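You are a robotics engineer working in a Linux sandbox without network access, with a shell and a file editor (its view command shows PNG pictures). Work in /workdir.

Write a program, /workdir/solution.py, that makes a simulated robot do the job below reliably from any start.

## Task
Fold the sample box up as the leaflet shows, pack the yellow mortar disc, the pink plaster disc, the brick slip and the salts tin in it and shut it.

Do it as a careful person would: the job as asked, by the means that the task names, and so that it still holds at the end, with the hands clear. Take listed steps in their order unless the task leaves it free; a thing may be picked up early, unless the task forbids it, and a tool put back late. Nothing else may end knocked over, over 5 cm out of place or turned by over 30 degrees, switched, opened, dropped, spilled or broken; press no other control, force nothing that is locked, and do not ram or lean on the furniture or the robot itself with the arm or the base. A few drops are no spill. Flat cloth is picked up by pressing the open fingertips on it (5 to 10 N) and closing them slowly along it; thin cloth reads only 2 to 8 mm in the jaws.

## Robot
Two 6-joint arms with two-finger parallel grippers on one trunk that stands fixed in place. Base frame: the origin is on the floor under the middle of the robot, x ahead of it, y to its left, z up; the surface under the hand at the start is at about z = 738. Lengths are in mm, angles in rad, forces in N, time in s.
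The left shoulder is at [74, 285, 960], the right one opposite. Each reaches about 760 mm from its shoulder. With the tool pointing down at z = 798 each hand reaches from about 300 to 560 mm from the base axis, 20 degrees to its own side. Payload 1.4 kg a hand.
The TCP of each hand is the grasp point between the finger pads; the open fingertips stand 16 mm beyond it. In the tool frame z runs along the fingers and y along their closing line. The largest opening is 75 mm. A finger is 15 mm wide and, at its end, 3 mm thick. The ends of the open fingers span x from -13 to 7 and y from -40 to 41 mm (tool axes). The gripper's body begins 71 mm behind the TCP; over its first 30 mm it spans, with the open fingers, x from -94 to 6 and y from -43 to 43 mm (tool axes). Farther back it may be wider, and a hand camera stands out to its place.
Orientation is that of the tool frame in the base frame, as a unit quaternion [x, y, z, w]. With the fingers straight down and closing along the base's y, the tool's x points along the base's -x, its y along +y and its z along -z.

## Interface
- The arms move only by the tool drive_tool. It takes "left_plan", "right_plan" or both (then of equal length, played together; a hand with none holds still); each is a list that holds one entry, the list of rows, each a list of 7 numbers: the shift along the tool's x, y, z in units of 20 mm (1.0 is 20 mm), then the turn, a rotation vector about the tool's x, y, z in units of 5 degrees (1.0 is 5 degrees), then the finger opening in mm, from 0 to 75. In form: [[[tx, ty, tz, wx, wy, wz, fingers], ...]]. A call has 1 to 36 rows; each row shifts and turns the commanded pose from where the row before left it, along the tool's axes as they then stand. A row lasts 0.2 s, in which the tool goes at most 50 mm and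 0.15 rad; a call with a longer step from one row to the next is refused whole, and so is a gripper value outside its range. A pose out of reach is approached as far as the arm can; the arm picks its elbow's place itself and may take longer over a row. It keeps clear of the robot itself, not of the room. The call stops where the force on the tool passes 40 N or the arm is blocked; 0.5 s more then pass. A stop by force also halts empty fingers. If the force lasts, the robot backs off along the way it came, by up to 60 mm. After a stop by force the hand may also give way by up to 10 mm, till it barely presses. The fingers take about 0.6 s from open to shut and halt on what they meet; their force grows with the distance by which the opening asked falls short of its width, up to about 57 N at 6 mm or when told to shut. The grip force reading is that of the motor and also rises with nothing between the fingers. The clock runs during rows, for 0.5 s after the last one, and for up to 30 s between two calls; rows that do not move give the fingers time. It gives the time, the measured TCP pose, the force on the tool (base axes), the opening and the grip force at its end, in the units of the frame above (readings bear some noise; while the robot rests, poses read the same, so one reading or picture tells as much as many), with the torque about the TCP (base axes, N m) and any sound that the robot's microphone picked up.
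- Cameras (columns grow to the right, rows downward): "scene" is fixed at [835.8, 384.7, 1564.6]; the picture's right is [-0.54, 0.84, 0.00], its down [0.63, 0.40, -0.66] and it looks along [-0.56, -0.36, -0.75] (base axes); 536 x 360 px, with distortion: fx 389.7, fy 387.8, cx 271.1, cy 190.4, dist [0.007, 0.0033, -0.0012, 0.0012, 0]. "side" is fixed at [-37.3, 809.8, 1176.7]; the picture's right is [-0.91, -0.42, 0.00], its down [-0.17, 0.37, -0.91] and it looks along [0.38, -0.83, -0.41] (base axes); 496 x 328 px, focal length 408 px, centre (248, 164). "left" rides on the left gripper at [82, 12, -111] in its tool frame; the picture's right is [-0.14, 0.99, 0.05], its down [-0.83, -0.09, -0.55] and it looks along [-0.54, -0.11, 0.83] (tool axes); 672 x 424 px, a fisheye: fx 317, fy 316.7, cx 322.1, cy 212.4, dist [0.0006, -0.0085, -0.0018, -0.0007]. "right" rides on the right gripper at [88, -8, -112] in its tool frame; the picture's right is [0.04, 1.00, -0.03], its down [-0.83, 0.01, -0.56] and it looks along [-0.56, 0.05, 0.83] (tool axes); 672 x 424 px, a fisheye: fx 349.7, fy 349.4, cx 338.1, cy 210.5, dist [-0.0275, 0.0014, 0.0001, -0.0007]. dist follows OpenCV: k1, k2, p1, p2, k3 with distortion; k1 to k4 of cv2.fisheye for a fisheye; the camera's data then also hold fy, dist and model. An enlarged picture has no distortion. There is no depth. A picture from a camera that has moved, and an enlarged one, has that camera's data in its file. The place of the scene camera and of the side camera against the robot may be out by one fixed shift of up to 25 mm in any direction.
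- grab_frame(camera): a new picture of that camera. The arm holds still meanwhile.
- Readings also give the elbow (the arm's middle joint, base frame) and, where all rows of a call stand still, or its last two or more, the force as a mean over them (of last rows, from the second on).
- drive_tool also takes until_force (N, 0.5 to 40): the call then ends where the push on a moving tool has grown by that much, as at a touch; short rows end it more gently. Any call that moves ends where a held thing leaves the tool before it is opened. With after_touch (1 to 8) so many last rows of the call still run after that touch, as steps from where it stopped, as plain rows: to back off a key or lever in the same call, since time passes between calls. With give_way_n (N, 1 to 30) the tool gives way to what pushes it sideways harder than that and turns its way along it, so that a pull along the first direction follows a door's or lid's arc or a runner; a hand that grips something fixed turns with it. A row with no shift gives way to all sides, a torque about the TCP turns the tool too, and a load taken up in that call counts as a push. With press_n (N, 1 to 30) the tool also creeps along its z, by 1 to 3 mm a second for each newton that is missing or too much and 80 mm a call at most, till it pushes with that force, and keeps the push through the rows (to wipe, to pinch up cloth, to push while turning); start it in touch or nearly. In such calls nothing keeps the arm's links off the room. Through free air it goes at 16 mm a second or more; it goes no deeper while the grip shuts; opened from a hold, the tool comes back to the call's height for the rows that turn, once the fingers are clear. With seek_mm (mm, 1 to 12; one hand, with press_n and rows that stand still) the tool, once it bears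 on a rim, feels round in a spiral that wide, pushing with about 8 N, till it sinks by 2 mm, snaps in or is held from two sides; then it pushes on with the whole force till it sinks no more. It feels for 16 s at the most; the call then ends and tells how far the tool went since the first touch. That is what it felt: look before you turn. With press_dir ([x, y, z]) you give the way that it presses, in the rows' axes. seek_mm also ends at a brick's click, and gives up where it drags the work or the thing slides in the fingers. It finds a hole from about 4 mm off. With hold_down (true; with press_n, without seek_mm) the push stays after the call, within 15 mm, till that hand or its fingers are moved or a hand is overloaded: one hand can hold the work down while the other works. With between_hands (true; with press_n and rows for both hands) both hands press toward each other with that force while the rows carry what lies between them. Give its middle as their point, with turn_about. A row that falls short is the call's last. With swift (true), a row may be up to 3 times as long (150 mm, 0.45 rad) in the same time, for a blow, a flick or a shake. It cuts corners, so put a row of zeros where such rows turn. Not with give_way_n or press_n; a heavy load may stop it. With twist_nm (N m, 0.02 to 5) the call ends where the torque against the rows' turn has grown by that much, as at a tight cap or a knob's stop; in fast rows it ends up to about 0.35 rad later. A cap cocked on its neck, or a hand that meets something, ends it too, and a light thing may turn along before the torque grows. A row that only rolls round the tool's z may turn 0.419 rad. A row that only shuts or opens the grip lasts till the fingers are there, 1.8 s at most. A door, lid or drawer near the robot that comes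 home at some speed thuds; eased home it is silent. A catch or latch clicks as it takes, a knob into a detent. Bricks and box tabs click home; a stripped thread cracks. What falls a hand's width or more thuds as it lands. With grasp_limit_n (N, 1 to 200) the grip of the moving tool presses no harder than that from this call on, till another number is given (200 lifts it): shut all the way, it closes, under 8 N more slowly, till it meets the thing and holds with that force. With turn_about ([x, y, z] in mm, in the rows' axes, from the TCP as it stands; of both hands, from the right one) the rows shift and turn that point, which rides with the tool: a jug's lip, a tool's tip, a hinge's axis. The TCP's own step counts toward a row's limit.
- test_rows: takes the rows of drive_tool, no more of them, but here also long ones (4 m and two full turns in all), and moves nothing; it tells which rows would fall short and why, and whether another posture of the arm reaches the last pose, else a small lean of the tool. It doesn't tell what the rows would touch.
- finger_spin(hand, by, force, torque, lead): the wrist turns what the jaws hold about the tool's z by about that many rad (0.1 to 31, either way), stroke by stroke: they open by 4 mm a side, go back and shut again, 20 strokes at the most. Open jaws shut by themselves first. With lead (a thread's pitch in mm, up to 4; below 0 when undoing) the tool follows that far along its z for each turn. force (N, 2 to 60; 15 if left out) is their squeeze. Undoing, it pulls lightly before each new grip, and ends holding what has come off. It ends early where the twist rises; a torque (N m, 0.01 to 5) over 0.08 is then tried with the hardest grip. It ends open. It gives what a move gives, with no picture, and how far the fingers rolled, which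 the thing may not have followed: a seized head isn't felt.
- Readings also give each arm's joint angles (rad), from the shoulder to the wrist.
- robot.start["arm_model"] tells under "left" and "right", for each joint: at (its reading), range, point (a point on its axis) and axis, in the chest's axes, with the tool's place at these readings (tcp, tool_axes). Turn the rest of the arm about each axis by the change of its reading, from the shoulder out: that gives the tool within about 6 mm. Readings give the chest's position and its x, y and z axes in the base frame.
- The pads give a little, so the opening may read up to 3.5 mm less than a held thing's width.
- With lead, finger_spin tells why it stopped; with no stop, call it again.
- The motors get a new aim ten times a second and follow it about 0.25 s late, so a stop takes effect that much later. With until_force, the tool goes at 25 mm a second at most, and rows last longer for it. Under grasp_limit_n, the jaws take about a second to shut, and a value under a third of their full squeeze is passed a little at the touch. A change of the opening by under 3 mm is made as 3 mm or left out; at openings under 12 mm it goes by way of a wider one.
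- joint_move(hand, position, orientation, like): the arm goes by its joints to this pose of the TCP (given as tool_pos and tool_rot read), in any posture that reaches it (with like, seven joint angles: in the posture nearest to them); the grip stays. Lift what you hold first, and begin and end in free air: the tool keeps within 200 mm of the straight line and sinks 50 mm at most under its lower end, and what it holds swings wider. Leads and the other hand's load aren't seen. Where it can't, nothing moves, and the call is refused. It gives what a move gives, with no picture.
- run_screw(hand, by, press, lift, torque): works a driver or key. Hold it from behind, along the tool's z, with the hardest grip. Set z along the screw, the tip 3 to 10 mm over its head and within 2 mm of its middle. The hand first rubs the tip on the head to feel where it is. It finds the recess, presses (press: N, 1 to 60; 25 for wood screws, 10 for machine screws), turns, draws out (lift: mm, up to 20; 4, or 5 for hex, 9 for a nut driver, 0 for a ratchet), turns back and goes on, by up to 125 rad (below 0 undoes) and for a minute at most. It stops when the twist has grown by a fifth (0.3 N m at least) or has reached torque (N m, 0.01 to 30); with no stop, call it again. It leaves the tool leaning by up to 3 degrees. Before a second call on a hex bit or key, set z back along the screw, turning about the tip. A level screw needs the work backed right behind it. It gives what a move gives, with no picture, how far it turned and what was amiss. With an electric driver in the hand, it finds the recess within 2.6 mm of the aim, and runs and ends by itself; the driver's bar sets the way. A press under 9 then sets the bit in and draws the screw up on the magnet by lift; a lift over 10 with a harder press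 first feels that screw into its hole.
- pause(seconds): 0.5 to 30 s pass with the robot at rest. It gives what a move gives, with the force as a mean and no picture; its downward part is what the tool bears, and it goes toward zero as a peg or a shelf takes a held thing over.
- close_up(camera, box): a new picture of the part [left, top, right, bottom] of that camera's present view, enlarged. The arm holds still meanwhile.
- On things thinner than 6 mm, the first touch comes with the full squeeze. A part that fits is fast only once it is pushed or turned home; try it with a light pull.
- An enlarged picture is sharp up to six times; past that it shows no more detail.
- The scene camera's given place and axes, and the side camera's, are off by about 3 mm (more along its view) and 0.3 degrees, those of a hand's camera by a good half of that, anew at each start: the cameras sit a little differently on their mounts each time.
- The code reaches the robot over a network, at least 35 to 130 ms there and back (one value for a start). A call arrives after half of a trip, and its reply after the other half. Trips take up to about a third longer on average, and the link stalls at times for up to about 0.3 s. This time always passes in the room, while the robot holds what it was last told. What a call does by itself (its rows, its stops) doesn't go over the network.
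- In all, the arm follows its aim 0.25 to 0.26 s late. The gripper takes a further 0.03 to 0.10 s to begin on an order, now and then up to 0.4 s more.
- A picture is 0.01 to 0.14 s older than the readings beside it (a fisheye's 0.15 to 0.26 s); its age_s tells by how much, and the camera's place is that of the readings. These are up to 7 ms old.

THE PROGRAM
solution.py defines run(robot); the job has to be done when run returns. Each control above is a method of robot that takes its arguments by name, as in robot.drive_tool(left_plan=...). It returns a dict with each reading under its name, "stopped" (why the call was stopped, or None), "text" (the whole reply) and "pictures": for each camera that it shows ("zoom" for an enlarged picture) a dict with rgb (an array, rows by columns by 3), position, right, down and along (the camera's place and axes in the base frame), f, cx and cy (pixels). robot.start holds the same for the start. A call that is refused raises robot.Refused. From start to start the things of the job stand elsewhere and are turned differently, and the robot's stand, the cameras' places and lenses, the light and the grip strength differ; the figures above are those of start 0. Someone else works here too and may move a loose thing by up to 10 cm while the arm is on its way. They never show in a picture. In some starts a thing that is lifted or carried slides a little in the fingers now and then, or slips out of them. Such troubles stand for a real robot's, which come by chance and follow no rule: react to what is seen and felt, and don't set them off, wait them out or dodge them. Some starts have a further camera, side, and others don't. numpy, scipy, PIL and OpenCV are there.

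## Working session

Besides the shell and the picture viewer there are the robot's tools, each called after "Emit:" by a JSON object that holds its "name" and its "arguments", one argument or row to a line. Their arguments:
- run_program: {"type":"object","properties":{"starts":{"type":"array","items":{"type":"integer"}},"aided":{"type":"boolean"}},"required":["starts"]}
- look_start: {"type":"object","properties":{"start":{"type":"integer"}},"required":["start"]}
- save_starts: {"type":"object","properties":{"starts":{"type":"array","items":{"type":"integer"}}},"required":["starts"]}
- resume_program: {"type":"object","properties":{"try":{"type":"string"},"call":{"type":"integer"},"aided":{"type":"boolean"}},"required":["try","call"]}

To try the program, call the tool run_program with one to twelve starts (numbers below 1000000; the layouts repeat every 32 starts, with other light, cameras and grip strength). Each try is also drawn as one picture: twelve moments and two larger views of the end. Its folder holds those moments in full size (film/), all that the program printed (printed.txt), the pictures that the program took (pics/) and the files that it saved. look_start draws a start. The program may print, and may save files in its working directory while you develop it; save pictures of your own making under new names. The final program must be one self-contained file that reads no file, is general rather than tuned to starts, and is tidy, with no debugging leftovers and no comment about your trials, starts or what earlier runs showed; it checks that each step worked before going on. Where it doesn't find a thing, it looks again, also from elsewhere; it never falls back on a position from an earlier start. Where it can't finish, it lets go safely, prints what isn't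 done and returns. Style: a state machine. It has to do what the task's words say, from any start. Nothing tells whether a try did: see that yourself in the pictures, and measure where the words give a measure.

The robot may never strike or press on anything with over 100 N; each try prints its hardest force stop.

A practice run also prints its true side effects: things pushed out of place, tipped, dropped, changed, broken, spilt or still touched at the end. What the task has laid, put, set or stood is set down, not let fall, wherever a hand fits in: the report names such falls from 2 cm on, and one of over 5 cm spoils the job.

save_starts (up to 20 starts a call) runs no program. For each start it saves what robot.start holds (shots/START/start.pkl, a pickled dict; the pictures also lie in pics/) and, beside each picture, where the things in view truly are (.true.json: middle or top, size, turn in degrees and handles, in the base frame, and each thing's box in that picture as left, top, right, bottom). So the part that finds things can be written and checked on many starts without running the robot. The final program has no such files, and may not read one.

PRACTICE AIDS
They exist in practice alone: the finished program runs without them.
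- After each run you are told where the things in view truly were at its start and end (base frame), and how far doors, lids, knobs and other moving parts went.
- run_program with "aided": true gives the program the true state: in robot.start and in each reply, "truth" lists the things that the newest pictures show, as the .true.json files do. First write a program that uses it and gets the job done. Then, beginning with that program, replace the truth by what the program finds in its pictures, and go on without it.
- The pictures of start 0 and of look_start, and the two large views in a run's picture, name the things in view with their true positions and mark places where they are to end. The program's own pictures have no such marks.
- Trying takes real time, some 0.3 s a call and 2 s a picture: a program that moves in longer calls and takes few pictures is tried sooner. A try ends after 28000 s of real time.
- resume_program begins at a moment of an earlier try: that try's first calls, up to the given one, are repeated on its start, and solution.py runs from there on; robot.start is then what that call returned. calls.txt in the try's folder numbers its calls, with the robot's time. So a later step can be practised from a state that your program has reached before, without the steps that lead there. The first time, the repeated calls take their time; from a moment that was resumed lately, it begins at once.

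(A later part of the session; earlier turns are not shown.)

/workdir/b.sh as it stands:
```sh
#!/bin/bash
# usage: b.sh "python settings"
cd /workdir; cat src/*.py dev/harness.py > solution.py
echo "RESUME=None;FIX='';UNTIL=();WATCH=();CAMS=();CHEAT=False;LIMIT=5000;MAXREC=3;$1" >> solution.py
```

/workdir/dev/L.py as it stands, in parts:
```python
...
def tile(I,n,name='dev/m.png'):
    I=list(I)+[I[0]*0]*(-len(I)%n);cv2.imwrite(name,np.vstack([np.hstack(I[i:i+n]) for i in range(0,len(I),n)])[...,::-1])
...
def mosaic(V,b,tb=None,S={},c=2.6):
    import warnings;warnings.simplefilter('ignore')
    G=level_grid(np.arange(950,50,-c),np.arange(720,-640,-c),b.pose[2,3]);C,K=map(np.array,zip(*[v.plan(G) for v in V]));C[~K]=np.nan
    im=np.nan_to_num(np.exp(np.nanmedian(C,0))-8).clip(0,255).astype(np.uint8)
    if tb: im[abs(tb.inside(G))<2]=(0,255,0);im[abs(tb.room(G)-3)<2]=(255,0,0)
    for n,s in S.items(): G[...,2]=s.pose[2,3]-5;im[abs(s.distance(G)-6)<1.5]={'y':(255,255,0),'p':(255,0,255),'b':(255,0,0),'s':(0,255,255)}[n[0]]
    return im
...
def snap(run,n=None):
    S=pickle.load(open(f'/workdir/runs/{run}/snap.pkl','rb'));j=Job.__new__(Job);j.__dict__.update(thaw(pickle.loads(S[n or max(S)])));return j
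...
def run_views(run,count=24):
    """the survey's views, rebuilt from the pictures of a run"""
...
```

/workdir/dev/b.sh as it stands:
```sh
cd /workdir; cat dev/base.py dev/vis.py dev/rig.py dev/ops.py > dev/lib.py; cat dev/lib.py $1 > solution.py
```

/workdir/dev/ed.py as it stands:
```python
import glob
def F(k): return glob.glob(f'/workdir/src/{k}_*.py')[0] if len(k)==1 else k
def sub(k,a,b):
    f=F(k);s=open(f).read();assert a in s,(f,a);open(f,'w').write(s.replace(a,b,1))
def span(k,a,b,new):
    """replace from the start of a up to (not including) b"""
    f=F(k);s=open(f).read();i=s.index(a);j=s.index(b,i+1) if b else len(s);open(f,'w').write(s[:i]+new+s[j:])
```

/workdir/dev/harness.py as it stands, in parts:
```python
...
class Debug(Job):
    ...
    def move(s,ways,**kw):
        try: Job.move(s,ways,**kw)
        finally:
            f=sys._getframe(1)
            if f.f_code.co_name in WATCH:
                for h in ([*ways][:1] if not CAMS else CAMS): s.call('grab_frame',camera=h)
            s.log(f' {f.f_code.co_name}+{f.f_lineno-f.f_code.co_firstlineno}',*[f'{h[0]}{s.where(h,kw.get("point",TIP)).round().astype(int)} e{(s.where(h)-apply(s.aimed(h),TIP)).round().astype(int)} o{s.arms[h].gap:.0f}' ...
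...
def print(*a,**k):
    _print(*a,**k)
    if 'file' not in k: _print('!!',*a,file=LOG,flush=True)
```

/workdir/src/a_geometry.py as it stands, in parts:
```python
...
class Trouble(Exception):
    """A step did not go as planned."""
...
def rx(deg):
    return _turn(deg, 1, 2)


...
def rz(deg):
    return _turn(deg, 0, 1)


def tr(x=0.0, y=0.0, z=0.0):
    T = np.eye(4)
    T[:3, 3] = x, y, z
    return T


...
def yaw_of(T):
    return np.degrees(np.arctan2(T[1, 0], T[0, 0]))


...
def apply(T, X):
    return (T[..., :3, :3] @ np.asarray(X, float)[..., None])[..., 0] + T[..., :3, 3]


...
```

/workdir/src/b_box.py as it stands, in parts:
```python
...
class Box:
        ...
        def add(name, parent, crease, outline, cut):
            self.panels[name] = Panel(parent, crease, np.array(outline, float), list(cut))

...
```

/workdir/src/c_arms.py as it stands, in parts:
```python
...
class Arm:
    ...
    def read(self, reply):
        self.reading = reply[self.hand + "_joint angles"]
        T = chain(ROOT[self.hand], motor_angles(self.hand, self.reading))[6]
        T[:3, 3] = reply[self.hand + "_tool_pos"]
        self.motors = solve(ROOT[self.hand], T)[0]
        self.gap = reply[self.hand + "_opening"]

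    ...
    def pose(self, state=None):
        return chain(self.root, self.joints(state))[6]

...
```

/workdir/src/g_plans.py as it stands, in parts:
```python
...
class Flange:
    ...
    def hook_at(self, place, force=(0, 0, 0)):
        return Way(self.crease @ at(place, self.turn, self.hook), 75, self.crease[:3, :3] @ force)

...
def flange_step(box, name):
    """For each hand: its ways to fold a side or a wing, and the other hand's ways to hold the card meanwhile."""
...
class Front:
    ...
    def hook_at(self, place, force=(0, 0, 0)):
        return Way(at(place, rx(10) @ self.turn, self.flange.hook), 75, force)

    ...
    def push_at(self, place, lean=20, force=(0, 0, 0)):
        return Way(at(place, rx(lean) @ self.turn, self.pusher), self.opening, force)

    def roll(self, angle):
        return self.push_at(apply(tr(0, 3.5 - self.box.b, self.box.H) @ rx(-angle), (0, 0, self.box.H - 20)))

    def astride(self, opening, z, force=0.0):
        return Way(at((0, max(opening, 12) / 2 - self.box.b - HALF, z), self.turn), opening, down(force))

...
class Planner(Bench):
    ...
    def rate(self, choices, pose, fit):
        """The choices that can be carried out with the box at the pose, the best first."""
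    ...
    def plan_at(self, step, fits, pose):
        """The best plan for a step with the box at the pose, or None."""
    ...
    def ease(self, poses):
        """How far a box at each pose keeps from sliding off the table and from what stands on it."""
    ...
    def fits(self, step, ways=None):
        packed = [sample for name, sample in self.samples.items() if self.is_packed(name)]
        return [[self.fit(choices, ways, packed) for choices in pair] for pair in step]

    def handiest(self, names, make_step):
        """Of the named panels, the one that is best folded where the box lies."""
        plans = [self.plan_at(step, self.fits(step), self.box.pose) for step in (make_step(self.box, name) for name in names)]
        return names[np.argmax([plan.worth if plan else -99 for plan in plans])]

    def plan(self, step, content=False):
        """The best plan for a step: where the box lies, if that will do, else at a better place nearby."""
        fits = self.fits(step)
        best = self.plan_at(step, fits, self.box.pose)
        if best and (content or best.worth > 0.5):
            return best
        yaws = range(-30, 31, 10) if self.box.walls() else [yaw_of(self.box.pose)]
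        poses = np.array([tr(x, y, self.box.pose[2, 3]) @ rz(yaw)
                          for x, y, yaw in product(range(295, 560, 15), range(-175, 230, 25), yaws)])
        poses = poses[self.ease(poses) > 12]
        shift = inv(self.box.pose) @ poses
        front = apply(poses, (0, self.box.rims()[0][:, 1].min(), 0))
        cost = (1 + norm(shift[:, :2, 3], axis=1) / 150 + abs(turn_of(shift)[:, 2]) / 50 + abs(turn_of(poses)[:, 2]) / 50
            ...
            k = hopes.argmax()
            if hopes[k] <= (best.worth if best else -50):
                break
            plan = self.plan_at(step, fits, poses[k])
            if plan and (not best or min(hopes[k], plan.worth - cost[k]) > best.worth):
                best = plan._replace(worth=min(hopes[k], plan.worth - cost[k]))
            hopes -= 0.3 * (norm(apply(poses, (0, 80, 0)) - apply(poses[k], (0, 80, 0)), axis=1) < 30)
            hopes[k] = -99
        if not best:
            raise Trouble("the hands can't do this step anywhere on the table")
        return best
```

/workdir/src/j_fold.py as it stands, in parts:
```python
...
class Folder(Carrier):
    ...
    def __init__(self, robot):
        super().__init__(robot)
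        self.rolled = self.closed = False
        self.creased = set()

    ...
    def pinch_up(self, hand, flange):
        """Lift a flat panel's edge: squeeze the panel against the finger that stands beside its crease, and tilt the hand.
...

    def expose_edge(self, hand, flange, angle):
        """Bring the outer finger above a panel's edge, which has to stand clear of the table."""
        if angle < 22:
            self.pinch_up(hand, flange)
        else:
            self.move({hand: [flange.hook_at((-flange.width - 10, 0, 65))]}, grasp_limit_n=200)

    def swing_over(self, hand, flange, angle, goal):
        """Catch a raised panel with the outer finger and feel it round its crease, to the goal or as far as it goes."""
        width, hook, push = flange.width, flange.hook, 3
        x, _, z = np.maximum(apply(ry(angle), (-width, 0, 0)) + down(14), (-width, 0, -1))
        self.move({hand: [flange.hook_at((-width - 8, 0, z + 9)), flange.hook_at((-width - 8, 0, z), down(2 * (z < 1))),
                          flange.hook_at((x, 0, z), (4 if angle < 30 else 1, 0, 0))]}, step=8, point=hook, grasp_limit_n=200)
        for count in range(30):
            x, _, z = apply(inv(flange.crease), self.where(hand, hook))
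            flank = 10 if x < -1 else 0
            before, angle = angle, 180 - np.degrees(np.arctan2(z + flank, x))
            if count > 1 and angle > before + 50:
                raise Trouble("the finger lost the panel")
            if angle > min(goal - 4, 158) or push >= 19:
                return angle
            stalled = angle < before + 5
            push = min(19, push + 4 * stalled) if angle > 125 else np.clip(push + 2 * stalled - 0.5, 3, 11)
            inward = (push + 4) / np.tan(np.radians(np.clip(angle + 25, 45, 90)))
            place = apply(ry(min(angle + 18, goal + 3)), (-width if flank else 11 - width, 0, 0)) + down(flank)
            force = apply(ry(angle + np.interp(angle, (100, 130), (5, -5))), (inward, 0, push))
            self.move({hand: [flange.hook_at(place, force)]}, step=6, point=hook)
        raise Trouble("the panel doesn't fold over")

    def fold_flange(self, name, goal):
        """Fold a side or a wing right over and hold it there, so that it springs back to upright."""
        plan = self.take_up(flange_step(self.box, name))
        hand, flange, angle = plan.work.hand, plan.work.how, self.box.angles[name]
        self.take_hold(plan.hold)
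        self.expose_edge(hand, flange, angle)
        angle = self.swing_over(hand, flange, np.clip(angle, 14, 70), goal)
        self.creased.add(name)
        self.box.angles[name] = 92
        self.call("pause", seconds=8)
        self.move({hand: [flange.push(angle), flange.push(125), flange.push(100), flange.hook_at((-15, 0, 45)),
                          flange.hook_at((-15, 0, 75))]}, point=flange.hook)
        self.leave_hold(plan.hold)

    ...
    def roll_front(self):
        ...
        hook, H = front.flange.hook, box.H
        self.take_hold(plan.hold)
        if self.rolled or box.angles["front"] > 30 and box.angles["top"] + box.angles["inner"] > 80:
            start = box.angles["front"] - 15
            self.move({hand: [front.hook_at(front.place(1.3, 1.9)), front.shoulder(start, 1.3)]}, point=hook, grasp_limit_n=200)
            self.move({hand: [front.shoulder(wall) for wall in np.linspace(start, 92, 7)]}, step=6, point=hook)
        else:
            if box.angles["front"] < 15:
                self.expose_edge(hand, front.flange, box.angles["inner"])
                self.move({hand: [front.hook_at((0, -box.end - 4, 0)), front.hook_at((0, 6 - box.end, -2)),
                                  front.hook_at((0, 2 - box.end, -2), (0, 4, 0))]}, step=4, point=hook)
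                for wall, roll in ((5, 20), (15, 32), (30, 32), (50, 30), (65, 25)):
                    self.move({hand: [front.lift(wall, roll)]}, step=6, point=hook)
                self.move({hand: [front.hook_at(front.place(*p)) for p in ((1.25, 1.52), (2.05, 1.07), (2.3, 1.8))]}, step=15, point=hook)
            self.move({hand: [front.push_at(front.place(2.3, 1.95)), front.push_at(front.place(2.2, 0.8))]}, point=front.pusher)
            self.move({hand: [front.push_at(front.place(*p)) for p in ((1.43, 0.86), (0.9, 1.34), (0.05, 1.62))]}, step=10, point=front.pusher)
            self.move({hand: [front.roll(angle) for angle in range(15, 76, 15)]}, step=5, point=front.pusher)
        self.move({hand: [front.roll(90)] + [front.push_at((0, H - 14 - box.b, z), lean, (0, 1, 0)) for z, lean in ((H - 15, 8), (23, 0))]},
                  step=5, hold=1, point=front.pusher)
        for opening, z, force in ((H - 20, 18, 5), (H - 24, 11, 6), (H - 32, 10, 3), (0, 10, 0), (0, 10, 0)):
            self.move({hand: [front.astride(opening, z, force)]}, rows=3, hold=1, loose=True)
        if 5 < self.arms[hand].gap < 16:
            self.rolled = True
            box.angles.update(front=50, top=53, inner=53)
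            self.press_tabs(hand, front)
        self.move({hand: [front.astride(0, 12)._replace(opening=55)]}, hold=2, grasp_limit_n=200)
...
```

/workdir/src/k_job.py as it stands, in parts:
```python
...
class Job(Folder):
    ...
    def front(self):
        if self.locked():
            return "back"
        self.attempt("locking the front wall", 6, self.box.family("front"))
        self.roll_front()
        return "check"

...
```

```bash
cd /workdir && cut -c1-130 runs/080_start22/log.txt | sed 's/  */ /g' | head -60; cat /tmp/p11.py
```

```text
362 === front t=686 real=0
362 plan 2.4 right [401. 136.] 2 here 0s
367 glance [ 1. -1. 1.] q0.35 
368 take_hold+5 l[-34 47 3] e[-4 2 -1] o0 
369 expose_edge+5 r[ 0 -189 67] e[ 0 -2 2] o75 
370 roll_front+13 r[ 0 -214 2] e[ 0 -1 3] o75 
371 roll_front+16 r[ 7 -189 26] e[ 6 20 7] o75 front=12 top=2 inner=34
372 roll_front+16 r[ 6 -174 49] e[ 5 21 6] o75 front=20 top=5 inner=42
373 roll_front+16 r[ 3 -171 63] e[3 7 1] o75 front=22 inner=44
374 roll_front+16 r[ 3 -146 82] e[3 1 2] o75 front=39 top=7 inner=47
375 roll_front+16 r[ 3 -123 92] e[2 1 2] o75 front=55
376 roll_front+17 r[ -1 -224 99] e[-1 2 -1] o75 front=24 top=1 inner=31
377 roll_front+18 r[ 1 -222 44] e[ 1 -2 0] o43 
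378 roll_front+19 r[ 0 -112 85] e[ 0 -11 -4] o43 front=65 top=8 inner=49
379 roll_front+20 r[ 0 -69 70] e[ 0 -8 6] o43 front=91 top=14 inner=66
380 roll_front+21 r[ 5 -55 36] e[ 5 2 13] o43 top=12 inner=115
381 roll_front+24 r[ 1 -84 8] e[ 1 -1 -10] o35 feL=90 top=9 inner=136 feR=91
382 roll_front+24 r[ 1 -85 4] e[ 1 0 -7] o32 inner=140
383 roll_front+24 r[ 1 -88 4] e[ 1 1 -6] o26 top=19 inner=137
384 roll_front+24 r[ 1 -93 5] e[ 1 1 -5] o15 top=42 inner=130
385 roll_front+24 r[ 1 -96 4] e[ 1 -2 -6] o8 top=56 inner=123
386 press_tabs+5 r[ 0 -94 13] e[ 0 0 -12] o15 top=46 inner=126
387 press_tabs+6 r[ -1 -96 13] e[ -1 -2 -12] o9 top=57 inner=122
388 press_tabs+9 r[ -4 -94 7] e[ -4 0 -13] o9 top=60 inner=120
389 press_tabs+10 r[ -2 -95 12] e[-2 -1 0] o9 
390 press_tabs+5 r[ -2 -93 20] e[-2 1 -5] o16 top=49
391 press_tabs+6 r[ -2 -96 20] e[-2 -2 -5] o8 top=57 inner=122
392 press_tabs+9 r[ -5 -94 14] e[-5 0 -6] o8 top=60 inner=120
393 press_tabs+9 r[ -5 -94 14] e[-5 0 -6] o8 
394 press_tabs+9 r[ -5 -94 14] e[-5 0 -6] o9 
395 press_tabs+9 r[ -5 -94 14] e[-5 0 -6] o9 
396 press_tabs+10 r[ -2 -96 18] e[-2 -2 6] o9 
397 press_tabs+5 r[ 1 -94 19] e[ 1 0 -6] o16 top=51
398 press_tabs+6 r[ 1 -97 19] e[ 1 -3 -6] o8 top=57 inner=122
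399 press_tabs+9 r[ -4 -93 12] e[-4 1 -8] o8 top=59 inner=120
400 press_tabs+9 r[ -4 -93 12] e[-4 1 -8] o8 
401 press_tabs+9 r[ -4 -93 12] e[-4 1 -8] o8 
402 press_tabs+9 r[ -4 -93 12] e[-4 1 -8] o8 
403 press_tabs+10 r[ 0 -96 18] e[ 0 -2 6] o8 
404 press_tabs+5 r[ 1 -95 22] e[ 1 -1 -3] o14 top=48 inner=124
405 press_tabs+6 r[ 1 -97 23] e[ 1 -3 -2] o8 top=57
406 press_tabs+9 r[ -2 -95 16] e[-2 -1 -4] o8 top=60 inner=120
407 press_tabs+9 r[ -2 -95 16] e[-2 -1 -4] o8 
408 press_tabs+9 r[ -2 -95 16] e[-2 -1 -4] o8 
409 press_tabs+9 r[ -2 -95 16] e[-2 -1 -4] o8 
410 press_tabs+10 r[ 0 -95 21] e[ 0 -1 9] o8 
411 press_tabs+5 r[ 1 -92 20] e[ 1 2 -5] o16 top=51
412 press_tabs+6 r[ 1 -95 20] e[ 1 -1 -5] o8 top=57 inner=122
413 press_tabs+9 r[ -2 -94 14] e[-2 0 -6] o8 top=59 inner=120
414 press_tabs+9 r[ -2 -94 13] e[-2 0 -7] o8 
415 press_tabs+9 r[ -2 -94 13] e[-2 0 -7] o8 
416 press_tabs+9 r[ -2 -94 13] e[-2 0 -7] o8 
417 press_tabs+10 r[ 1 -97 19] e[ 1 -3 7] o8 
418 press_tabs+5 r[ 3 -94 20] e[ 3 0 -5] o16 top=48
419 press_tabs+6 r[ 3 -97 20] e[ 3 -3 -5] o8 top=57 inner=122
420 press_tabs+9 r[ 0 -95 13] e[ 0 -1 -7] o8 top=59 inner=120
421 press_tabs+9 r[ 0 -95 13] e[ 0 -1 -7] o8 
422 press_tabs+9 r[ 0 -95 13] e[ 0 -1 -7] o8 
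423 press_tabs+9 r[ 0 -95 13] e[ 0 -1 -7] o8 
424 press_tabs+10 r[ 2 -96 19] e[ 2 -2 7] o8 
exec(open('/workdir/dev/L.py').read())
j=snap('072_start11');b=j.box
step=flange_step(b,'wingL');fits=j.fits(step)
for yaw in (-30,-20,-10,0,10,20,30):
    for x in (440,470,500,520,545,575):
        row=[];ok=0
        for y in range(-325,50,50):
            P=tr(x,y,b.pose[2,3])@rz(yaw);e=j.ease(P[None])[0]
            r=''
            for (w,h),(wf,hf) in zip(step,fits):
                r+=(w.hand[0].upper() if j.rate(w,P,wf) else '-')+(h.hand[0] if j.rate(h,P,hf) else '-')
            p=j.plan_at(step,fits,P);ok|='L' in r or 'R' in r
            row.append(f'{r}{min(e,99):4.0f}'+(f'{p.worth:5.1f}' if p else '     '))
        if ok: print(yaw,x,*row,sep='|')
```

```bash
cd /workdir && cat > /tmp/e1.py <<'E'
import sys;sys.path.insert(0,'/workdir/dev')
from ed import *
sub('g','''    def roll(self, angle):
        return self.push_at(apply(tr(0, 3.5 - self.box.b, self.box.H) @ rx(-angle), (0, 0, self.box.H - 20)))
''','''    def roll(self, angle, radius=None, force=0.0):
        T = tr(0, 3.5 - self.box.b, self.box.H) @ rx(-angle)
        return self.push_at(apply(T, (0, 0, radius or self.box.H - 20)), 20, force * T[:3, 1])
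''')
sub('j','''((1.43, 0.86), (0.9, 1.34), (0.05, 1.62))]}, step=10, point=front.pusher)
            self.move({hand: [front.roll(angle) for angle in range(15, 76, 15)]}, step=5, point=front.pusher)
''','''((1.4, 0.84), (0.7, 1.12), (0.1, 1.26))]}, step=10, point=front.pusher)
            for angle, radius, force in ((0, 14, 3), (20, 14, 5), (45, 15, 6), (65, 18, 5), (75, None, 0)):
                self.move({hand: [front.roll(angle, radius, force)]}, step=5, rows=3, point=front.pusher)
''')
E
python3 /tmp/e1.py;  ./b.sh "UNTIL=('back','check');RESUME=('077_start22',362);FIX='j.creased=set();j.doubted=False;j.closed=False';MAXREC=1;LIMIT=400"
```

```text
(no output)
```

Emit:
{"name": "resume_program", "arguments": {
  "try": "077_start22",
  "call": 362,
  "aided": true
}}

```text
start 22: the program ran to its end; ended at 861 s after 94 calls; force stops 0; side effects: none; picture: runs/081_start22/film.png
truly, at the start (base frame, mm): sample box middle [453.0, 199.0, 748.0], turned 39.0 degrees; yellow mortar disc middle [317.0, -234.0, 756.0], turned -121.0 degrees; sample box inside top [452.0, 200.0, 750.0], turned 39.0 degrees; pink plaster disc middle [582.0, -28.0, 756.0], turned -10.0 degrees; brick slip middle [539.0, -201.0, 756.0], turned -62.0 degrees; salts tin middle [479.0, -77.0, 756.0], turned -48.0 degrees; sample box left side middle [362.0, 125.0, 748.0], turned to 0.0 degrees (shut 90.0, open 0.0); sample box left front ear middle [438.0, 30.0, 748.0], turned to -0.0 degrees (shut 90.0, open 0.0); sample box left back ear middle [284.0, 222.0, 748.0], turned to 0.0 degrees (shut 90.0, open 0.0); sample box left lid wing middle [213.0, 327.0, 748.0], turned to 0.0 degrees (shut 90.0, open 0.0); sample box back wall middle [374.0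, 297.0, 748.0], turned to -0.0 degrees (shut 90.0, open 0.0); sample box inner wall middle [571.0, 52.0, 748.0], turned to -0.0 degrees (shut 90.0, open 0.0); sample box wall top middle [552.0, 76.0, 748.0], turned to -0.0 degrees (shut 90.0, open 0.0); sample box front wall middle [532.0, 100.0, 748.0], turned to -0.0 degrees (shut 90.0, open 0.0); sample box lid middle [299.0, 391.0, 748.0], turned to -0.0 degrees (shut 90.0, open 0.0); sample box right side middle [545.0, 272.0, 748.0], turned to -0.0 degrees (shut 90.0, open 0.0)
truly, at the end (base frame, mm): sample box middle [403.0, 139.0, 748.0], turned 3.0 degrees; yellow mortar disc middle [317.0, -234.0, 756.0], turned -121.0 degrees; sample box inside top [403.0, 141.0, 750.0], turned 3.0 degrees; pink plaster disc middle [514.0, -368.0, 756.0], turned -39.0 degrees; brick slip middle [539.0, -201.0, 756.0], turned -62.0 degrees; salts tin middle [410.0, -345.0, 756.0], turned -77.0 degrees; sample box inner wall middle [408.0, 31.0, 810.0], turned to 75.6 degrees (shut 90.0, open 0.0); sample box wall top middle [410.0, 7.0, 796.0], turned to 29.0 degrees (shut 90.0, open 0.0); sample box left back ear middle [339.0, 229.0, 776.0], turned to 94.0 degrees (shut 90.0, open 0.0); sample box front wall middle [409.0, 24.0, 770.0], turned to 52.1 degrees (shut 90.0, open 0.0); sample box left front ear middle [346.0, 41.0, 776.0], turned to 89.2 degrees (shut 90.0, open 0.0); sample box left side middle [314.0, 135.0, 776.0], turned to 91.0 degrees (shut 90.0, open 0.0); sample box right front ear middle [469.0, 47.0, 775.0], turned to 89.5 degrees (shut 90.0, open 0.0); sample box back wall middle [397.0, 265.0, 748.0], turned to -0.0 degrees (shut 90.0, open 0.0); sample box right back ear middle [458.0,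 234.0, 775.0], turned to 95.4 degrees (shut 90.0, open 0.0); sample box right side middle [492.0, 144.0, 776.0], turned to 91.6 degrees (shut 90.0, open 0.0)
truly, parts that move: sample box left side turns from 90 (shut) to 0 (open) degrees: 0 at the start, 0 to 91.1 on the way, 91 at the end; sample box left front ear turns from 90 (shut) to 0 (open) degrees: -0 at the start, -0 to 97.9 on the way, 89.2 at the end; sample box left back ear turns from 90 (shut) to 0 (open) degrees: 0 at the start, 0 to 94.1 on the way, 94 at the end; sample box left lid wing turns from 90 (shut) to 0 (open) degrees: 0 at the start, 0 to 0 on the way, 0 at the end; sample box back wall turns from 90 (shut) to 0 (open) degrees: -0 at the start, -0 to -0 on the way, -0 at the end; sample box inner wall turns from 90 (shut) to 0 (open) degrees: -0 at the start, -0 to 135.1 on the way, 75.6 at the end; sample box wall top turns from 90 (shut) to 0 (open) degrees: -0 at the start, -0.4 to 60.8 on the way, 29 at the end; sample box front wall turns from 90 (shut) to 0 (open) degrees: -0 at the start, -0 to 90.7 on the way, 52.1 at the end
456 check real=242 {}
```

```bash
cd /workdir && awk '$1>=377' runs/081_start22/log.txt | cut -c1-130 | sed 's/  */ /g' | head -24
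```

```text
377 roll_front+18 r[ 1 -222 45] e[ 1 -2 1] o43 
378 roll_front+19 r[ 3 -112 74] e[ 2 -8 5] o43 front=66 top=10 inner=57
379 roll_front+21 r[ 3 -88 79] e[3 7 9] o43 front=90 top=5 inner=40
380 roll_front+21 r[ 3 -83 76] e[3 7 7] o43 top=8 inner=47
381 roll_front+21 r[ 2 -81 72] e[3 4 6] o43 top=12 inner=56
382 roll_front+21 r[ 2 -80 70] e[ 3 -1 7] o43 top=14 inner=62
383 roll_front+21 r[ 2 -78 69] e[ 2 -18 6] o43 feL=98 top=16 feR=97
384 roll_front+22 r[ 8 -55 39] e[ 8 3 15] o43 top=22 inner=103
385 roll_front+25 r[ 1 -83 8] e[ 1 -1 -10] o35 feL=90 top=19 inner=128 feR=90
386 roll_front+25 r[ 1 -85 4] e[ 1 0 -7] o32 top=17 inner=133
387 roll_front+25 r[ 1 -88 4] e[ 1 1 -6] o25 top=23 inner=135
388 roll_front+25 r[ 1 -95 4] e[ 1 -1 -6] o10 top=53 inner=125
389 roll_front+25 r[ 2 -96 4] e[ 2 -2 -6] o8 top=57 inner=123
390 press_tabs+5 r[ -2 -92 19] e[-2 2 -6] o17 top=45 inner=124
391 press_tabs+6 r[ 0 -96 21] e[ 0 -2 -4] o8 top=56 inner=123
392 press_tabs+9 r[ -3 -94 14] e[-3 0 -6] o8 top=59 inner=121
393 press_tabs+9 r[ -3 -94 14] e[-3 0 -6] o8 
394 press_tabs+9 r[ -3 -94 14] e[-3 0 -6] o8 
395 press_tabs+9 r[ -3 -94 14] e[-3 0 -6] o8 
396 press_tabs+10 r[ 0 -96 19] e[ 0 -2 7] o8 
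397 press_tabs+5 r[ 2 -94 16] e[ 2 0 -9] o16 top=50
398 press_tabs+6 r[ 1 -96 16] e[ 1 -2 -9] o8 top=57
399 press_tabs+9 r[ -3 -92 10] e[ -3 2 -10] o8 top=59
400 press_tabs+9 r[ -3 -92 10] e[ -3 2 -10] o8 
```

```bash
cd /workdir && cat > /tmp/e1.py <<'E'
import sys;sys.path.insert(0,'/workdir/dev')
from ed import *
span('g','''    def roll(self, angle, radius''','''
    def astride''','''    def roll(self, angle):
        return self.push_at(apply(tr(0, 3.5 - self.box.b, self.box.H) @ rx(-angle), (0, 0, self.box.H - 20)))
''')
span('j','''((1.4, 0.84)''','''        self.move({hand: [front.roll(90)]''','''((1.43, 0.86), (0.9, 1.34), (0.05, 1.62))]}, step=10, point=front.pusher)
            self.move({hand: [front.roll(angle) for angle in range(15, 76, 15)]}, step=5, point=front.pusher)
''')
span('j','''    def expose_edge''','''    def swing_over''','''    def expose_edge(self, hand, flange, name):
        """Bring the outer finger above a panel's edge, and get that clear of the table unless an earlier try did so."""
        if self.box.angles[name] < (9 if name in self.pinched else 22):
            self.pinched.add(name)
            self.pinch_up(hand, flange)
        else:
            self.move({hand: [flange.hook_at((-flange.width - 10, 0, 65))]}, grasp_limit_n=200)

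''')
sub('j','self.expose_edge(hand, flange, angle)','self.expose_edge(hand, flange, name)')
sub('j','self.expose_edge(hand, front.flange, box.angles["inner"])','self.expose_edge(hand, front.flange, "inner")')
sub('j','self.creased = set()','self.pinched, self.creased = set(), set()')
E
python3 /tmp/e1.py; grep -h "pinch_up+15.*inner=" runs/0{69,72,77}_start*/log.txt | grep -o "inner=[0-9]*" | cut -d= -f2 | awk '$1>25' | sort -n | tr '\n' ' '; echo; for d in runs/0{69,72,77}_start*; do echo -n "$(basename $d): "; grep "roll_front+2[01] \|roll_front+19 " $d/log.txt | grep -o "top=[0-9]*\|inner=[0-9]*" | head -6| tr '\n' ' '; echo " presses $(grep -c 'press_tabs+5' $d/log.txt)"; done; cat runs/077_start21/log.txt | cut -c1-200 | head -12; cat dev/L.py
```

```text
29 31 33 34 34 35 35 35 35 36 36 36 37 37 37 37 37 37 37 38 38 38 38 38 39 39 39 40 49 64 64 65 65 66 67 70 71 74 75 76 90 95 100 101 112 
069_start0: top=98 inner=48 inner=60 top=77 inner=90 top=70  presses 0
069_start1: top=97 inner=52 inner=59 top=88 inner=76 top=69  presses 0
069_start2: top=98 inner=50 inner=60 top=88 inner=75 top=67  presses 0
069_start3: inner=43 top=98 inner=58 inner=75 top=88 inner=99  presses 0
069_start4: top=97 inner=53 inner=61 top=80 inner=87 top=69  presses 0
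069_start6: inner=54 top=97 inner=62 inner=89 top=79 inner=110  presses 0
072_start10:  presses 0
072_start11: top=6 inner=22 top=21 inner=34 top=84  presses 1
072_start12: top=6 inner=20 top=31 inner=31 top=84  presses 1
072_start17: top=5 inner=22 top=33 inner=36 top=91 inner=33  presses 1
072_start20: top=6 inner=20 top=32 inner=31 top=87  presses 4
072_start28: top=5 inner=24 top=39 inner=38 top=88 inner=36  presses 1
072_start29: inner=21 top=6 inner=32 top=34 top=85  presses 1
072_start7: inner=22 top=5 inner=35 top=32 inner=34 top=84  presses 1
072_start8: top=6 inner=23 top=34 inner=35 top=77 inner=43  presses 1
072_start9: inner=24 top=6 inner=36 top=32 inner=39 top=86  presses 1
077_start10: top=6 inner=23 top=32 inner=36 top=77 inner=42  presses 1
077_start13: top=6 inner=21 top=33 inner=32 top=69 inner=42  presses 1
077_start14: top=6 inner=22 top=34 inner=35 top=83 inner=36  presses 1
077_start15: inner=23 top=6 inner=36 top=24 inner=35 top=82  presses 1
077_start16: top=6 inner=21 top=31 inner=33 top=79 inner=41  presses 1
077_start18: top=6 inner=25 top=35 inner=37 top=84  presses 1
077_start19: top=5 inner=22 top=40 inner=35 top=85 inner=34  presses 0
077_start21:  presses 0
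077_start22:  presses 0
077_start5: top=5 inner=20 top=41 inner=32 top=89  presses 3
0 === survey t=0 real=0
27 size [205.1 189.5  49.8   8.4   3.6] [311.5 171.4 748.8] -6 {}
27 samples yello [ 389. -354.]/[ 390. -361.] pink  [ 300. -283.]/[ 297. -289.] brick [ 472. -205.]/[ 475. -209.] salts [ 333. -117.]/[ 333. -121.]
69 size [208.  192.   50.5   8.2   3.8] [313.  172.6 746.4] -5 {'yello': array([ 389., -354.]), 'pink ': array([ 300., -283.]), 'brick': array([ 472., -205.]), 'salts': array([ 333., -117.])}
69 === sides t=137 real=115
!! While folding the sides: the hands can't do this step anywhere on the table
69 === recover t=137 real=117
70  let_go+6 l[-33 126 214] e[0 0 0] o75 
71  rise+6 l[-34 127 253] e[ 0  1 -1] o75 
72  let_go+6 r[  90 -170   66] e[ 1 -1  0] o75 
73  rise+6 r[  88 -172  104] e[-1 -2 -2] o75 
78 track [314. 173.] -5 q0.55/430 sideL:2/0(17) feL:0/-0(12) beL:0/0(10) | 
import glob,pickle,json,time,sys,os
os.environ['OMP_NUM_THREADS']='1'
for _f in sorted(glob.glob('/workdir/src/*.py')): exec(compile(open(_f).read(),_f,'exec'))
np.set_printoptions(precision=1,suppress=True,linewidth=220)
def make(cls,d): o=cls.__new__(cls);o.__dict__.update(d);return o
def start(s): return pickle.load(open(f'/workdir/shots/{s%32}/start.pkl','rb'))
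def truth0(s): return {t['name']:t for f in glob.glob(f'/workdir/shots/{s%32}/pics/*.true.json') for t in json.load(open(f))['things']}
def survey(s):
    T,V=pickle.load(open(f'runs/060_start{s}/survey.pkl','rb'));arms={h:Arm(h,start(s)) for h in HANDS}
    V=[make(View,{**v,'arm':arms[v['arm']]}) for v in V]
    b=spot_blank(V,[USUAL_SIZE*k for k in (.93,1,1.07)],range(-90,91,4));q=adjust(b,arms,V,(40,40,30,30,20,20,12,12,8,5,3,3))
    return T,arms,V,b,q
def tile(I,n,name='dev/m.png'):
    I=list(I)+[I[0]*0]*(-len(I)%n);cv2.imwrite(name,np.vstack([np.hstack(I[i:i+n]) for i in range(0,len(I),n)])[...,::-1])
def remask(v):
    X,r=arm_balls(v.arm.root,v.arm.joints(v.state),75.);X=apply(inv(v.pose()),X)
    for p,u,r in zip(X,v.project(X),1.3*r+2):
        if p[2]>.3*norm(p) and norm(p)>2.5*r: cv2.circle(v.blocked,tuple(int(a) for a in u),int(v.lens['f']*r/norm(p)),1,-1)
def mosaic(V,b,tb=None,S={},c=2.6):
    import warnings;warnings.simplefilter('ignore')
    G=level_grid(np.arange(950,50,-c),np.arange(720,-640,-c),b.pose[2,3]);C,K=map(np.array,zip(*[v.plan(G) for v in V]));C[~K]=np.nan
    im=np.nan_to_num(np.exp(np.nanmedian(C,0))-8).clip(0,255).astype(np.uint8)
    if tb: im[abs(tb.inside(G))<2]=(0,255,0);im[abs(tb.room(G)-3)<2]=(255,0,0)
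    for n,s in S.items(): G[...,2]=s.pose[2,3]-5;im[abs(s.distance(G)-6)<1.5]={'y':(255,255,0),'p':(255,0,255),'b':(255,0,0),'s':(0,255,255)}[n[0]]
    return im
exec(open('/workdir/dev/harness.py').read().split('class Debug')[0])
def snap(run,n=None):
    S=pickle.load(open(f'/workdir/runs/{run}/snap.pkl','rb'));j=Job.__new__(Job);j.__dict__.update(thaw(pickle.loads(S[n or max(S)])));return j
def data(run):
    f=open(f'/workdir/runs/{run}/data.pkl','rb')
    while True:
        try: d=pickle.load(f)
        except Exception: return
        d['arms']=thaw(d['arms']);d['box']=thaw(d['box']);d['samples']=thaw(d['samples'])
        d['views']=[make(View,{**v,'arm':d['arms'][v['arm']],'rgb':cv2.imdecode(v['rgb'],1),'blocked':cv2.imdecode(v['blocked'],0)}) for v in d['views']];yield d
def tbox(d):
    b=Box(d['box'].size,None);t=d['truth']['sample box'];P=d['G']@tr(*t['centre'])@rz(t['yaw']);b.pose=tr(*P[:2,3],d['box'].pose[2,3])@rz(yaw_of(P));b.angles.update(d['ang']);return b
def marks(v,b,k=1.0):
    s=Sight(v,b);im=cv2.resize(v.rgb,None,fx=k,fy=k,interpolation=cv2.INTER_CUBIC);s.blur(.7)
    for n,T in b.frames().items():
        L=b.lines(n)
        if not len(L): continue
        m=s.match(T[None],L)[0]*s.open_to(moved(L,T),b.panels)
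        for u,q in zip((v.project(apply(s.placing@T,L[:,0]))+.5)*k,m):
            if q: cv2.circle(im,(int(u[0]),int(u[1])),1,(0,255,0) if q>.3 else (255,255,0) if q>0 else (255,0,0),-1)
    return im
def run_views(run,count=24):
    """the survey's views, rebuilt from the pictures of a run"""
    S=pickle.load(open(f'/workdir/runs/{run}/snap.pkl','rb'));n=sorted(S)[1];j=snap(run,n);br={v.arm.hand:v.bracket for v in next(d for d in data(run) if d['kind']=='track')['views']}
    F=[f for f in sorted(glob.glob(f'/workdir/runs/{run}/pics/*.json')) if 0<int(os.path.basename(f).split('_')[0])<=n and 'true' not in f and ('left' in f or 'right' in f)][:count]
    def load(f):
        p=json.load(open(f));h=f[:-5].split('_')[-1];g=tr(*p['position']);g[:3,:3]=Rotation.from_matrix(np.transpose([p['right'],p['down'],p['along']])).as_matrix()
        a=j.arms[h];a.motors=solve(ROOT[h],g@inv(br[h]))[0];a.forget();a.gap=75;p['rgb']=cv2.imread(f[:-4]+'png')[...,::-1];return p,h
    V=[]
    for i,f in enumerate(F):
        if i<10: load(F[i^1])
        p,h=load(f)
        if i>=10: a=j.arms[OTHER[h]];a.motors=solve(ROOT[a.hand],rest_pose(a.hand))[0];a.forget()
        V.append(View(p,h,j.arms))
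    return j,V
```

```bash
cd /workdir && cat > /tmp/p21.py <<'E'
exec(open('/workdir/dev/L.py').read())
j=snap('077_start21',69);b=j.box
print(j.table.edges, b.pose[:3,3], j.ease(b.pose[None]))
for nm in ('sideL','sideR'):
  step=flange_step(b,nm);fits=j.fits(step);print(nm)
  for x in (313,340,370,400,430,460,490):
        row=[];ok=0
        for y in range(-125,230,50):
            P=tr(x,y,b.pose[2,3])@rz(yaw_of(b.pose));e=j.ease(P[None])[0]
            r=''
            for (w,h),(wf,hf) in zip(step,fits):
                r+=(w.hand[0].upper() if j.rate(w,P,wf) else '-')+(h.hand[0] if j.rate(h,P,hf) else '-')
            p=j.plan_at(step,fits,P);ok|='L' in r or 'R' in r
            row.append(f'{r}{min(e,99):4.0f}'+(f'{p.worth:5.1f}' if p else '     '))
        print(x,*row,sep='|')
j2,V=run_views('077_start21');tile([mosaic(V,j2.box,j2.table,j2.samples)],1)
E
python3 /tmp/p21.py
```

```text
[[   1.     0.1  180. ]
 [  -0.1    1.  -525. ]] [313.  172.6 746.4] [55.]
sideL
313|-r-l  16     |-r-l  23     |-r-l  29     |-r-l  36     |-r-l  42     |-r-l  49     |-r-l  55     |-r-l  56     
340|-r-l  21     |-r-l  23     |-r-l  23     |-r-l  23     |-r-l  24     |-r-l  29     |-r-l  29     |-r-l  29     
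370|-rRl  -9     |-rRl  -7     |-r-l  -7     |-r-l  -7     |-r-l  -6     |-r-l  -1     |-r-l  -1     |-r-l  -1     
400|-rRl -12     |-rRl -12     |-rRl -12     |LrRl -12 -9.5|LrRl -12 -7.8|Lr-l -12     |Lr-l -12  0.5|Lr-l -12  1.2
430|-rRl -12 -1.6|LrRl -12  1.0|LrRl -12  1.0|LrRl -12  0.1|LrRl -12  0.4|LrRl -12 -2.9|Lr-l -12     |Lr-l -12     
460|-rRl -12 -1.0|-r-l -12     |-r-l -12     |-r-l -12     |-r-l -12     |-r-l -12     |Lr-l -12     |Lr-l -12     
490|-rRl -12 -6.0|-rRl -12 -9.1|-r-l -12     |-r-l -12     |-r-l -12     |-r-l -12     |-r-l -12     |-r-l -12     
sideR
313|-rRl  16 -1.5|LrRl  23 -0.3|Lr-l  29     |Lr-l  36     |LrRl  42 -3.4|LrRl  49 -4.0|Lr-l  55     |Lr-l  56     
340|-rRl  21  0.4|-rRl  23  0.1|-r-l  23     |-r-l  23     |-r-l  24     |-r-l  29     |-r-l  29     |-r-l  29     
370|-rRl  -9  0.7|-r-l  -7     |-r-l  -7     |-r-l  -7     |-r-l  -6     |-r-l  -1     |-r-l  -1     |-r-l  -1     
400|-rRl -12  0.9|-r-l -12     |-r-l -12     |-r-l -12     |-r-l -12     |-r-l -12     |-r-l -12     |-r-l -12     
430|-rRl -12  1.2|-r-l -12     |-r-l -12     |-r-l -12     |-r-l -12     |-r-l -12     |-r-l -12     |-r-l -12     
460|-rRl -12 -0.2|-r-l -12     |-r-l -12     |-r-l -12     |-r-l -12     |-r-l -12     |-r-l -12     |-r-l -12     
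490|-r-l -12     |-r-l -12     |-r-l -12     |-r-l -12     |-r-l -12     |-r-l -12     |-r-l -12     |-r-l -12     
```

View /workdir/dev/m.png

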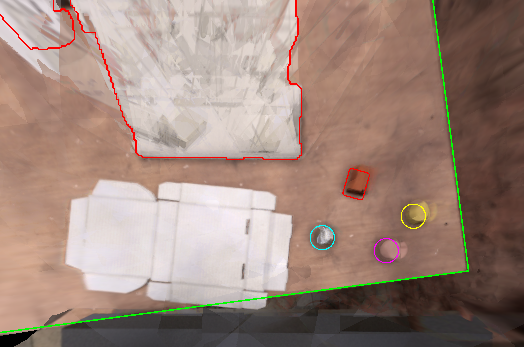

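```bash
cd /workdir && cat > /tmp/e1.py <<'E'
import sys;sys.path.insert(0,'/workdir/dev')
from ed import *
span('g','''    def handiest''','''        fits = self.fits(step)
        best = self.plan_at''','''    def handiest(self, names, make_step):
        """Of the named panels, the one that is best folded where the box lies, or else elsewhere."""
        steps = [make_step(self.box, name) for name in names]
        plans = [self.plan_at(step, self.fits(step), self.box.pose) for step in steps]
        if len(names) > 1 and not any(plans):
            plans = [self.search(step) for step in steps]
        return names[np.argmax([plan.worth if plan else -99 for plan in plans])]

    def plan(self, step, content=False):
        plan = self.search(step, content)
        if not plan:
            raise Trouble("the hands can't do this step anywhere on the table")
        return plan

    def search(self, step, content=False):
        """The best plan for a step: where the box lies, if that will do, else at a better place nearby; or None."""
''')
sub('g','''        if not best:
            raise Trouble("the hands can't do this step anywhere on the table")
''','')
E
python3 /tmp/e1.py; cat dev/dry2.py; time python3 dev/dry2.py 21
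```

```text
exec(open('/workdir/dev/L.py').read())
import traceback
REST={'side':95,'front ear':88,'back ear':88,'wing':97,'back':1,'lid':-1,'flap':55}
class Fake:
    class Refused(Exception): pass
    def __init__(s,n): s.start=start(n)
class Dry(Job):
    rows=0;calls=0;pics=0
    def call(s,name,**kw): s.calls+=1;return {'stopped':None,'text':''}
    def play(s,tracks,**kw):
        Job.play(s,tracks,**kw);f=sys._getframe(2).f_code.co_name;s.heard+='click click'*(f=='press_tabs');s.rows+=len([*tracks.values()][0].joints)
        for h in tracks:
            a=s.arms[h];a.motors=a.aim-a.zero;a.gap=a.opening or {'pinch_up':60,'transfer':48,'roll_front':9}.get(f,0)
    def look(s,hands=HANDS): s.pics+=len(hands);return []
    def glance(s): pass
    def track(s,v,names,reach,along=0):
        for n in names:
            w=[*s.tries][-1]
            if n in w and 'shut' not in w or 'creasing' in w: s.box.angles[n]=REST.get(n.rstrip('LR'),90)
            elif 'ear' in n and 'side' in w: s.box.angles[n]=-38
        return True
    def samples_in(s,v,names,m,r): return {n:s.samples[n] for n in names if s.box.angles['lid']<80}
    def slide(s,p,*a): Job.slide(s,p,*a);P=s.box.pose;s.out.append(f'{"D" if s.box.walls() else "FLAT"}{p.work.hand[0]}{P[0,3]:.0f},{P[1,3]:.0f},{yaw_of(P):.0f}')
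    def where(s,h,point=TIP): return apply(s.aimed(h),point)
    def transfer(s,n,g,w,goal): s.out.append(n[:2]+g.hand[0]+f'{np.degrees(np.arccos(-g.pose[2,2])):.0f}');Job.transfer(s,n,g,w,goal)
    def draw_near(s,n):
        s.out.append('RAKE'+n[:2]);Job.draw_near(s,n)
    def seek(s,n):
        h=min(HANDS,key=lambda h:s.aimed(h)[2,3]);p=apply(s.box.pose@s.aimed(h),TIP);S=s.samples[n];P=S.pose.copy();P[:2,3]=p[:2];s.samples[n]=S._replace(pose=P)
    def find_all(s):
        s.park();T=truth0(s.no);b=T['sample box'];k=b['size'][0]/193
        s.box=Box([b['size'][0],b['size'][1],53*k,9,2.5],tr(*b['centre'])@rz(b['yaw']))
        tb=Table.__new__(Table);tb.z=b['centre'][2]-1.5;tb.edges=np.array([[1,0,195.],[0,1,-560.]]);l=T.get('leaflet',{'centre':[720,150,0],'yaw':0,'size':[193,420]})
        Y=apply(inv(tr(*l['centre'][:2])@rz(l['yaw'])),level_grid(tb.XS,tb.YS,0.));h=np.array(l['size'][:2])/2;tb.free=np.maximum(block_distance(Y[...,:2],-h,h),0);s.table=tb
        for n in TINTS:
            t=T[n];s.samples[n]=Sample(tr(*t['centre'][:2],tb.z+SAMPLE_HEIGHT)@rz(t['yaw']*(n==BRICK)),np.array(t['size'][:2])/2*(n==BRICK),t['size'][0]/2*(n!=BRICK))
        f=glob.glob(f'/workdir/runs/*_start{s.no}/table.pkl')
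for n in sys.argv[1:]:
    j=Dry(Fake(int(n)));j.no=int(n);j.out=[];t=time.time()
    try:
        while j.state!='done': j.step=j.state if j.state in j.STEPS else j.step;j.out+=[j.state[:2].upper()]*(j.state!='check');j.state=getattr(j,j.state)()
    except Exception as e: print(repr(e),[f'{f.name}:{f.lineno}' for f in traceback.extract_tb(e.__traceback__)][1:])
    pickle.dump(freeze({k:v for k,v in j.__dict__.items() if k!="robot"}),open(f"/tmp/dry{n}.pkl","wb"))
    print(n,f'{time.time()-t:.0f}s rows{j.rows} calls{j.calls} pics{j.pics}',*j.out,flush=True)
21 112s rows2911 calls340 pics46 SU SI FLATl415,225,-5 SI sar0 Dl325,75,-0 SI EA EA EA Dl445,75,0 EA EA FR brr0 FR BA BA WI Dl460,25,20 WI Dr490,-50,10 WI LI PA brr0 PA yer0 PA pir10 PA sar38 PA SH SH FI
real	1m52.794s
user	1m51.631s
sys	0m1.098s
```

```bash
cd /workdir && ./b.sh "MAXREC=8;LIMIT=3200"
```

```text
(no output)
```

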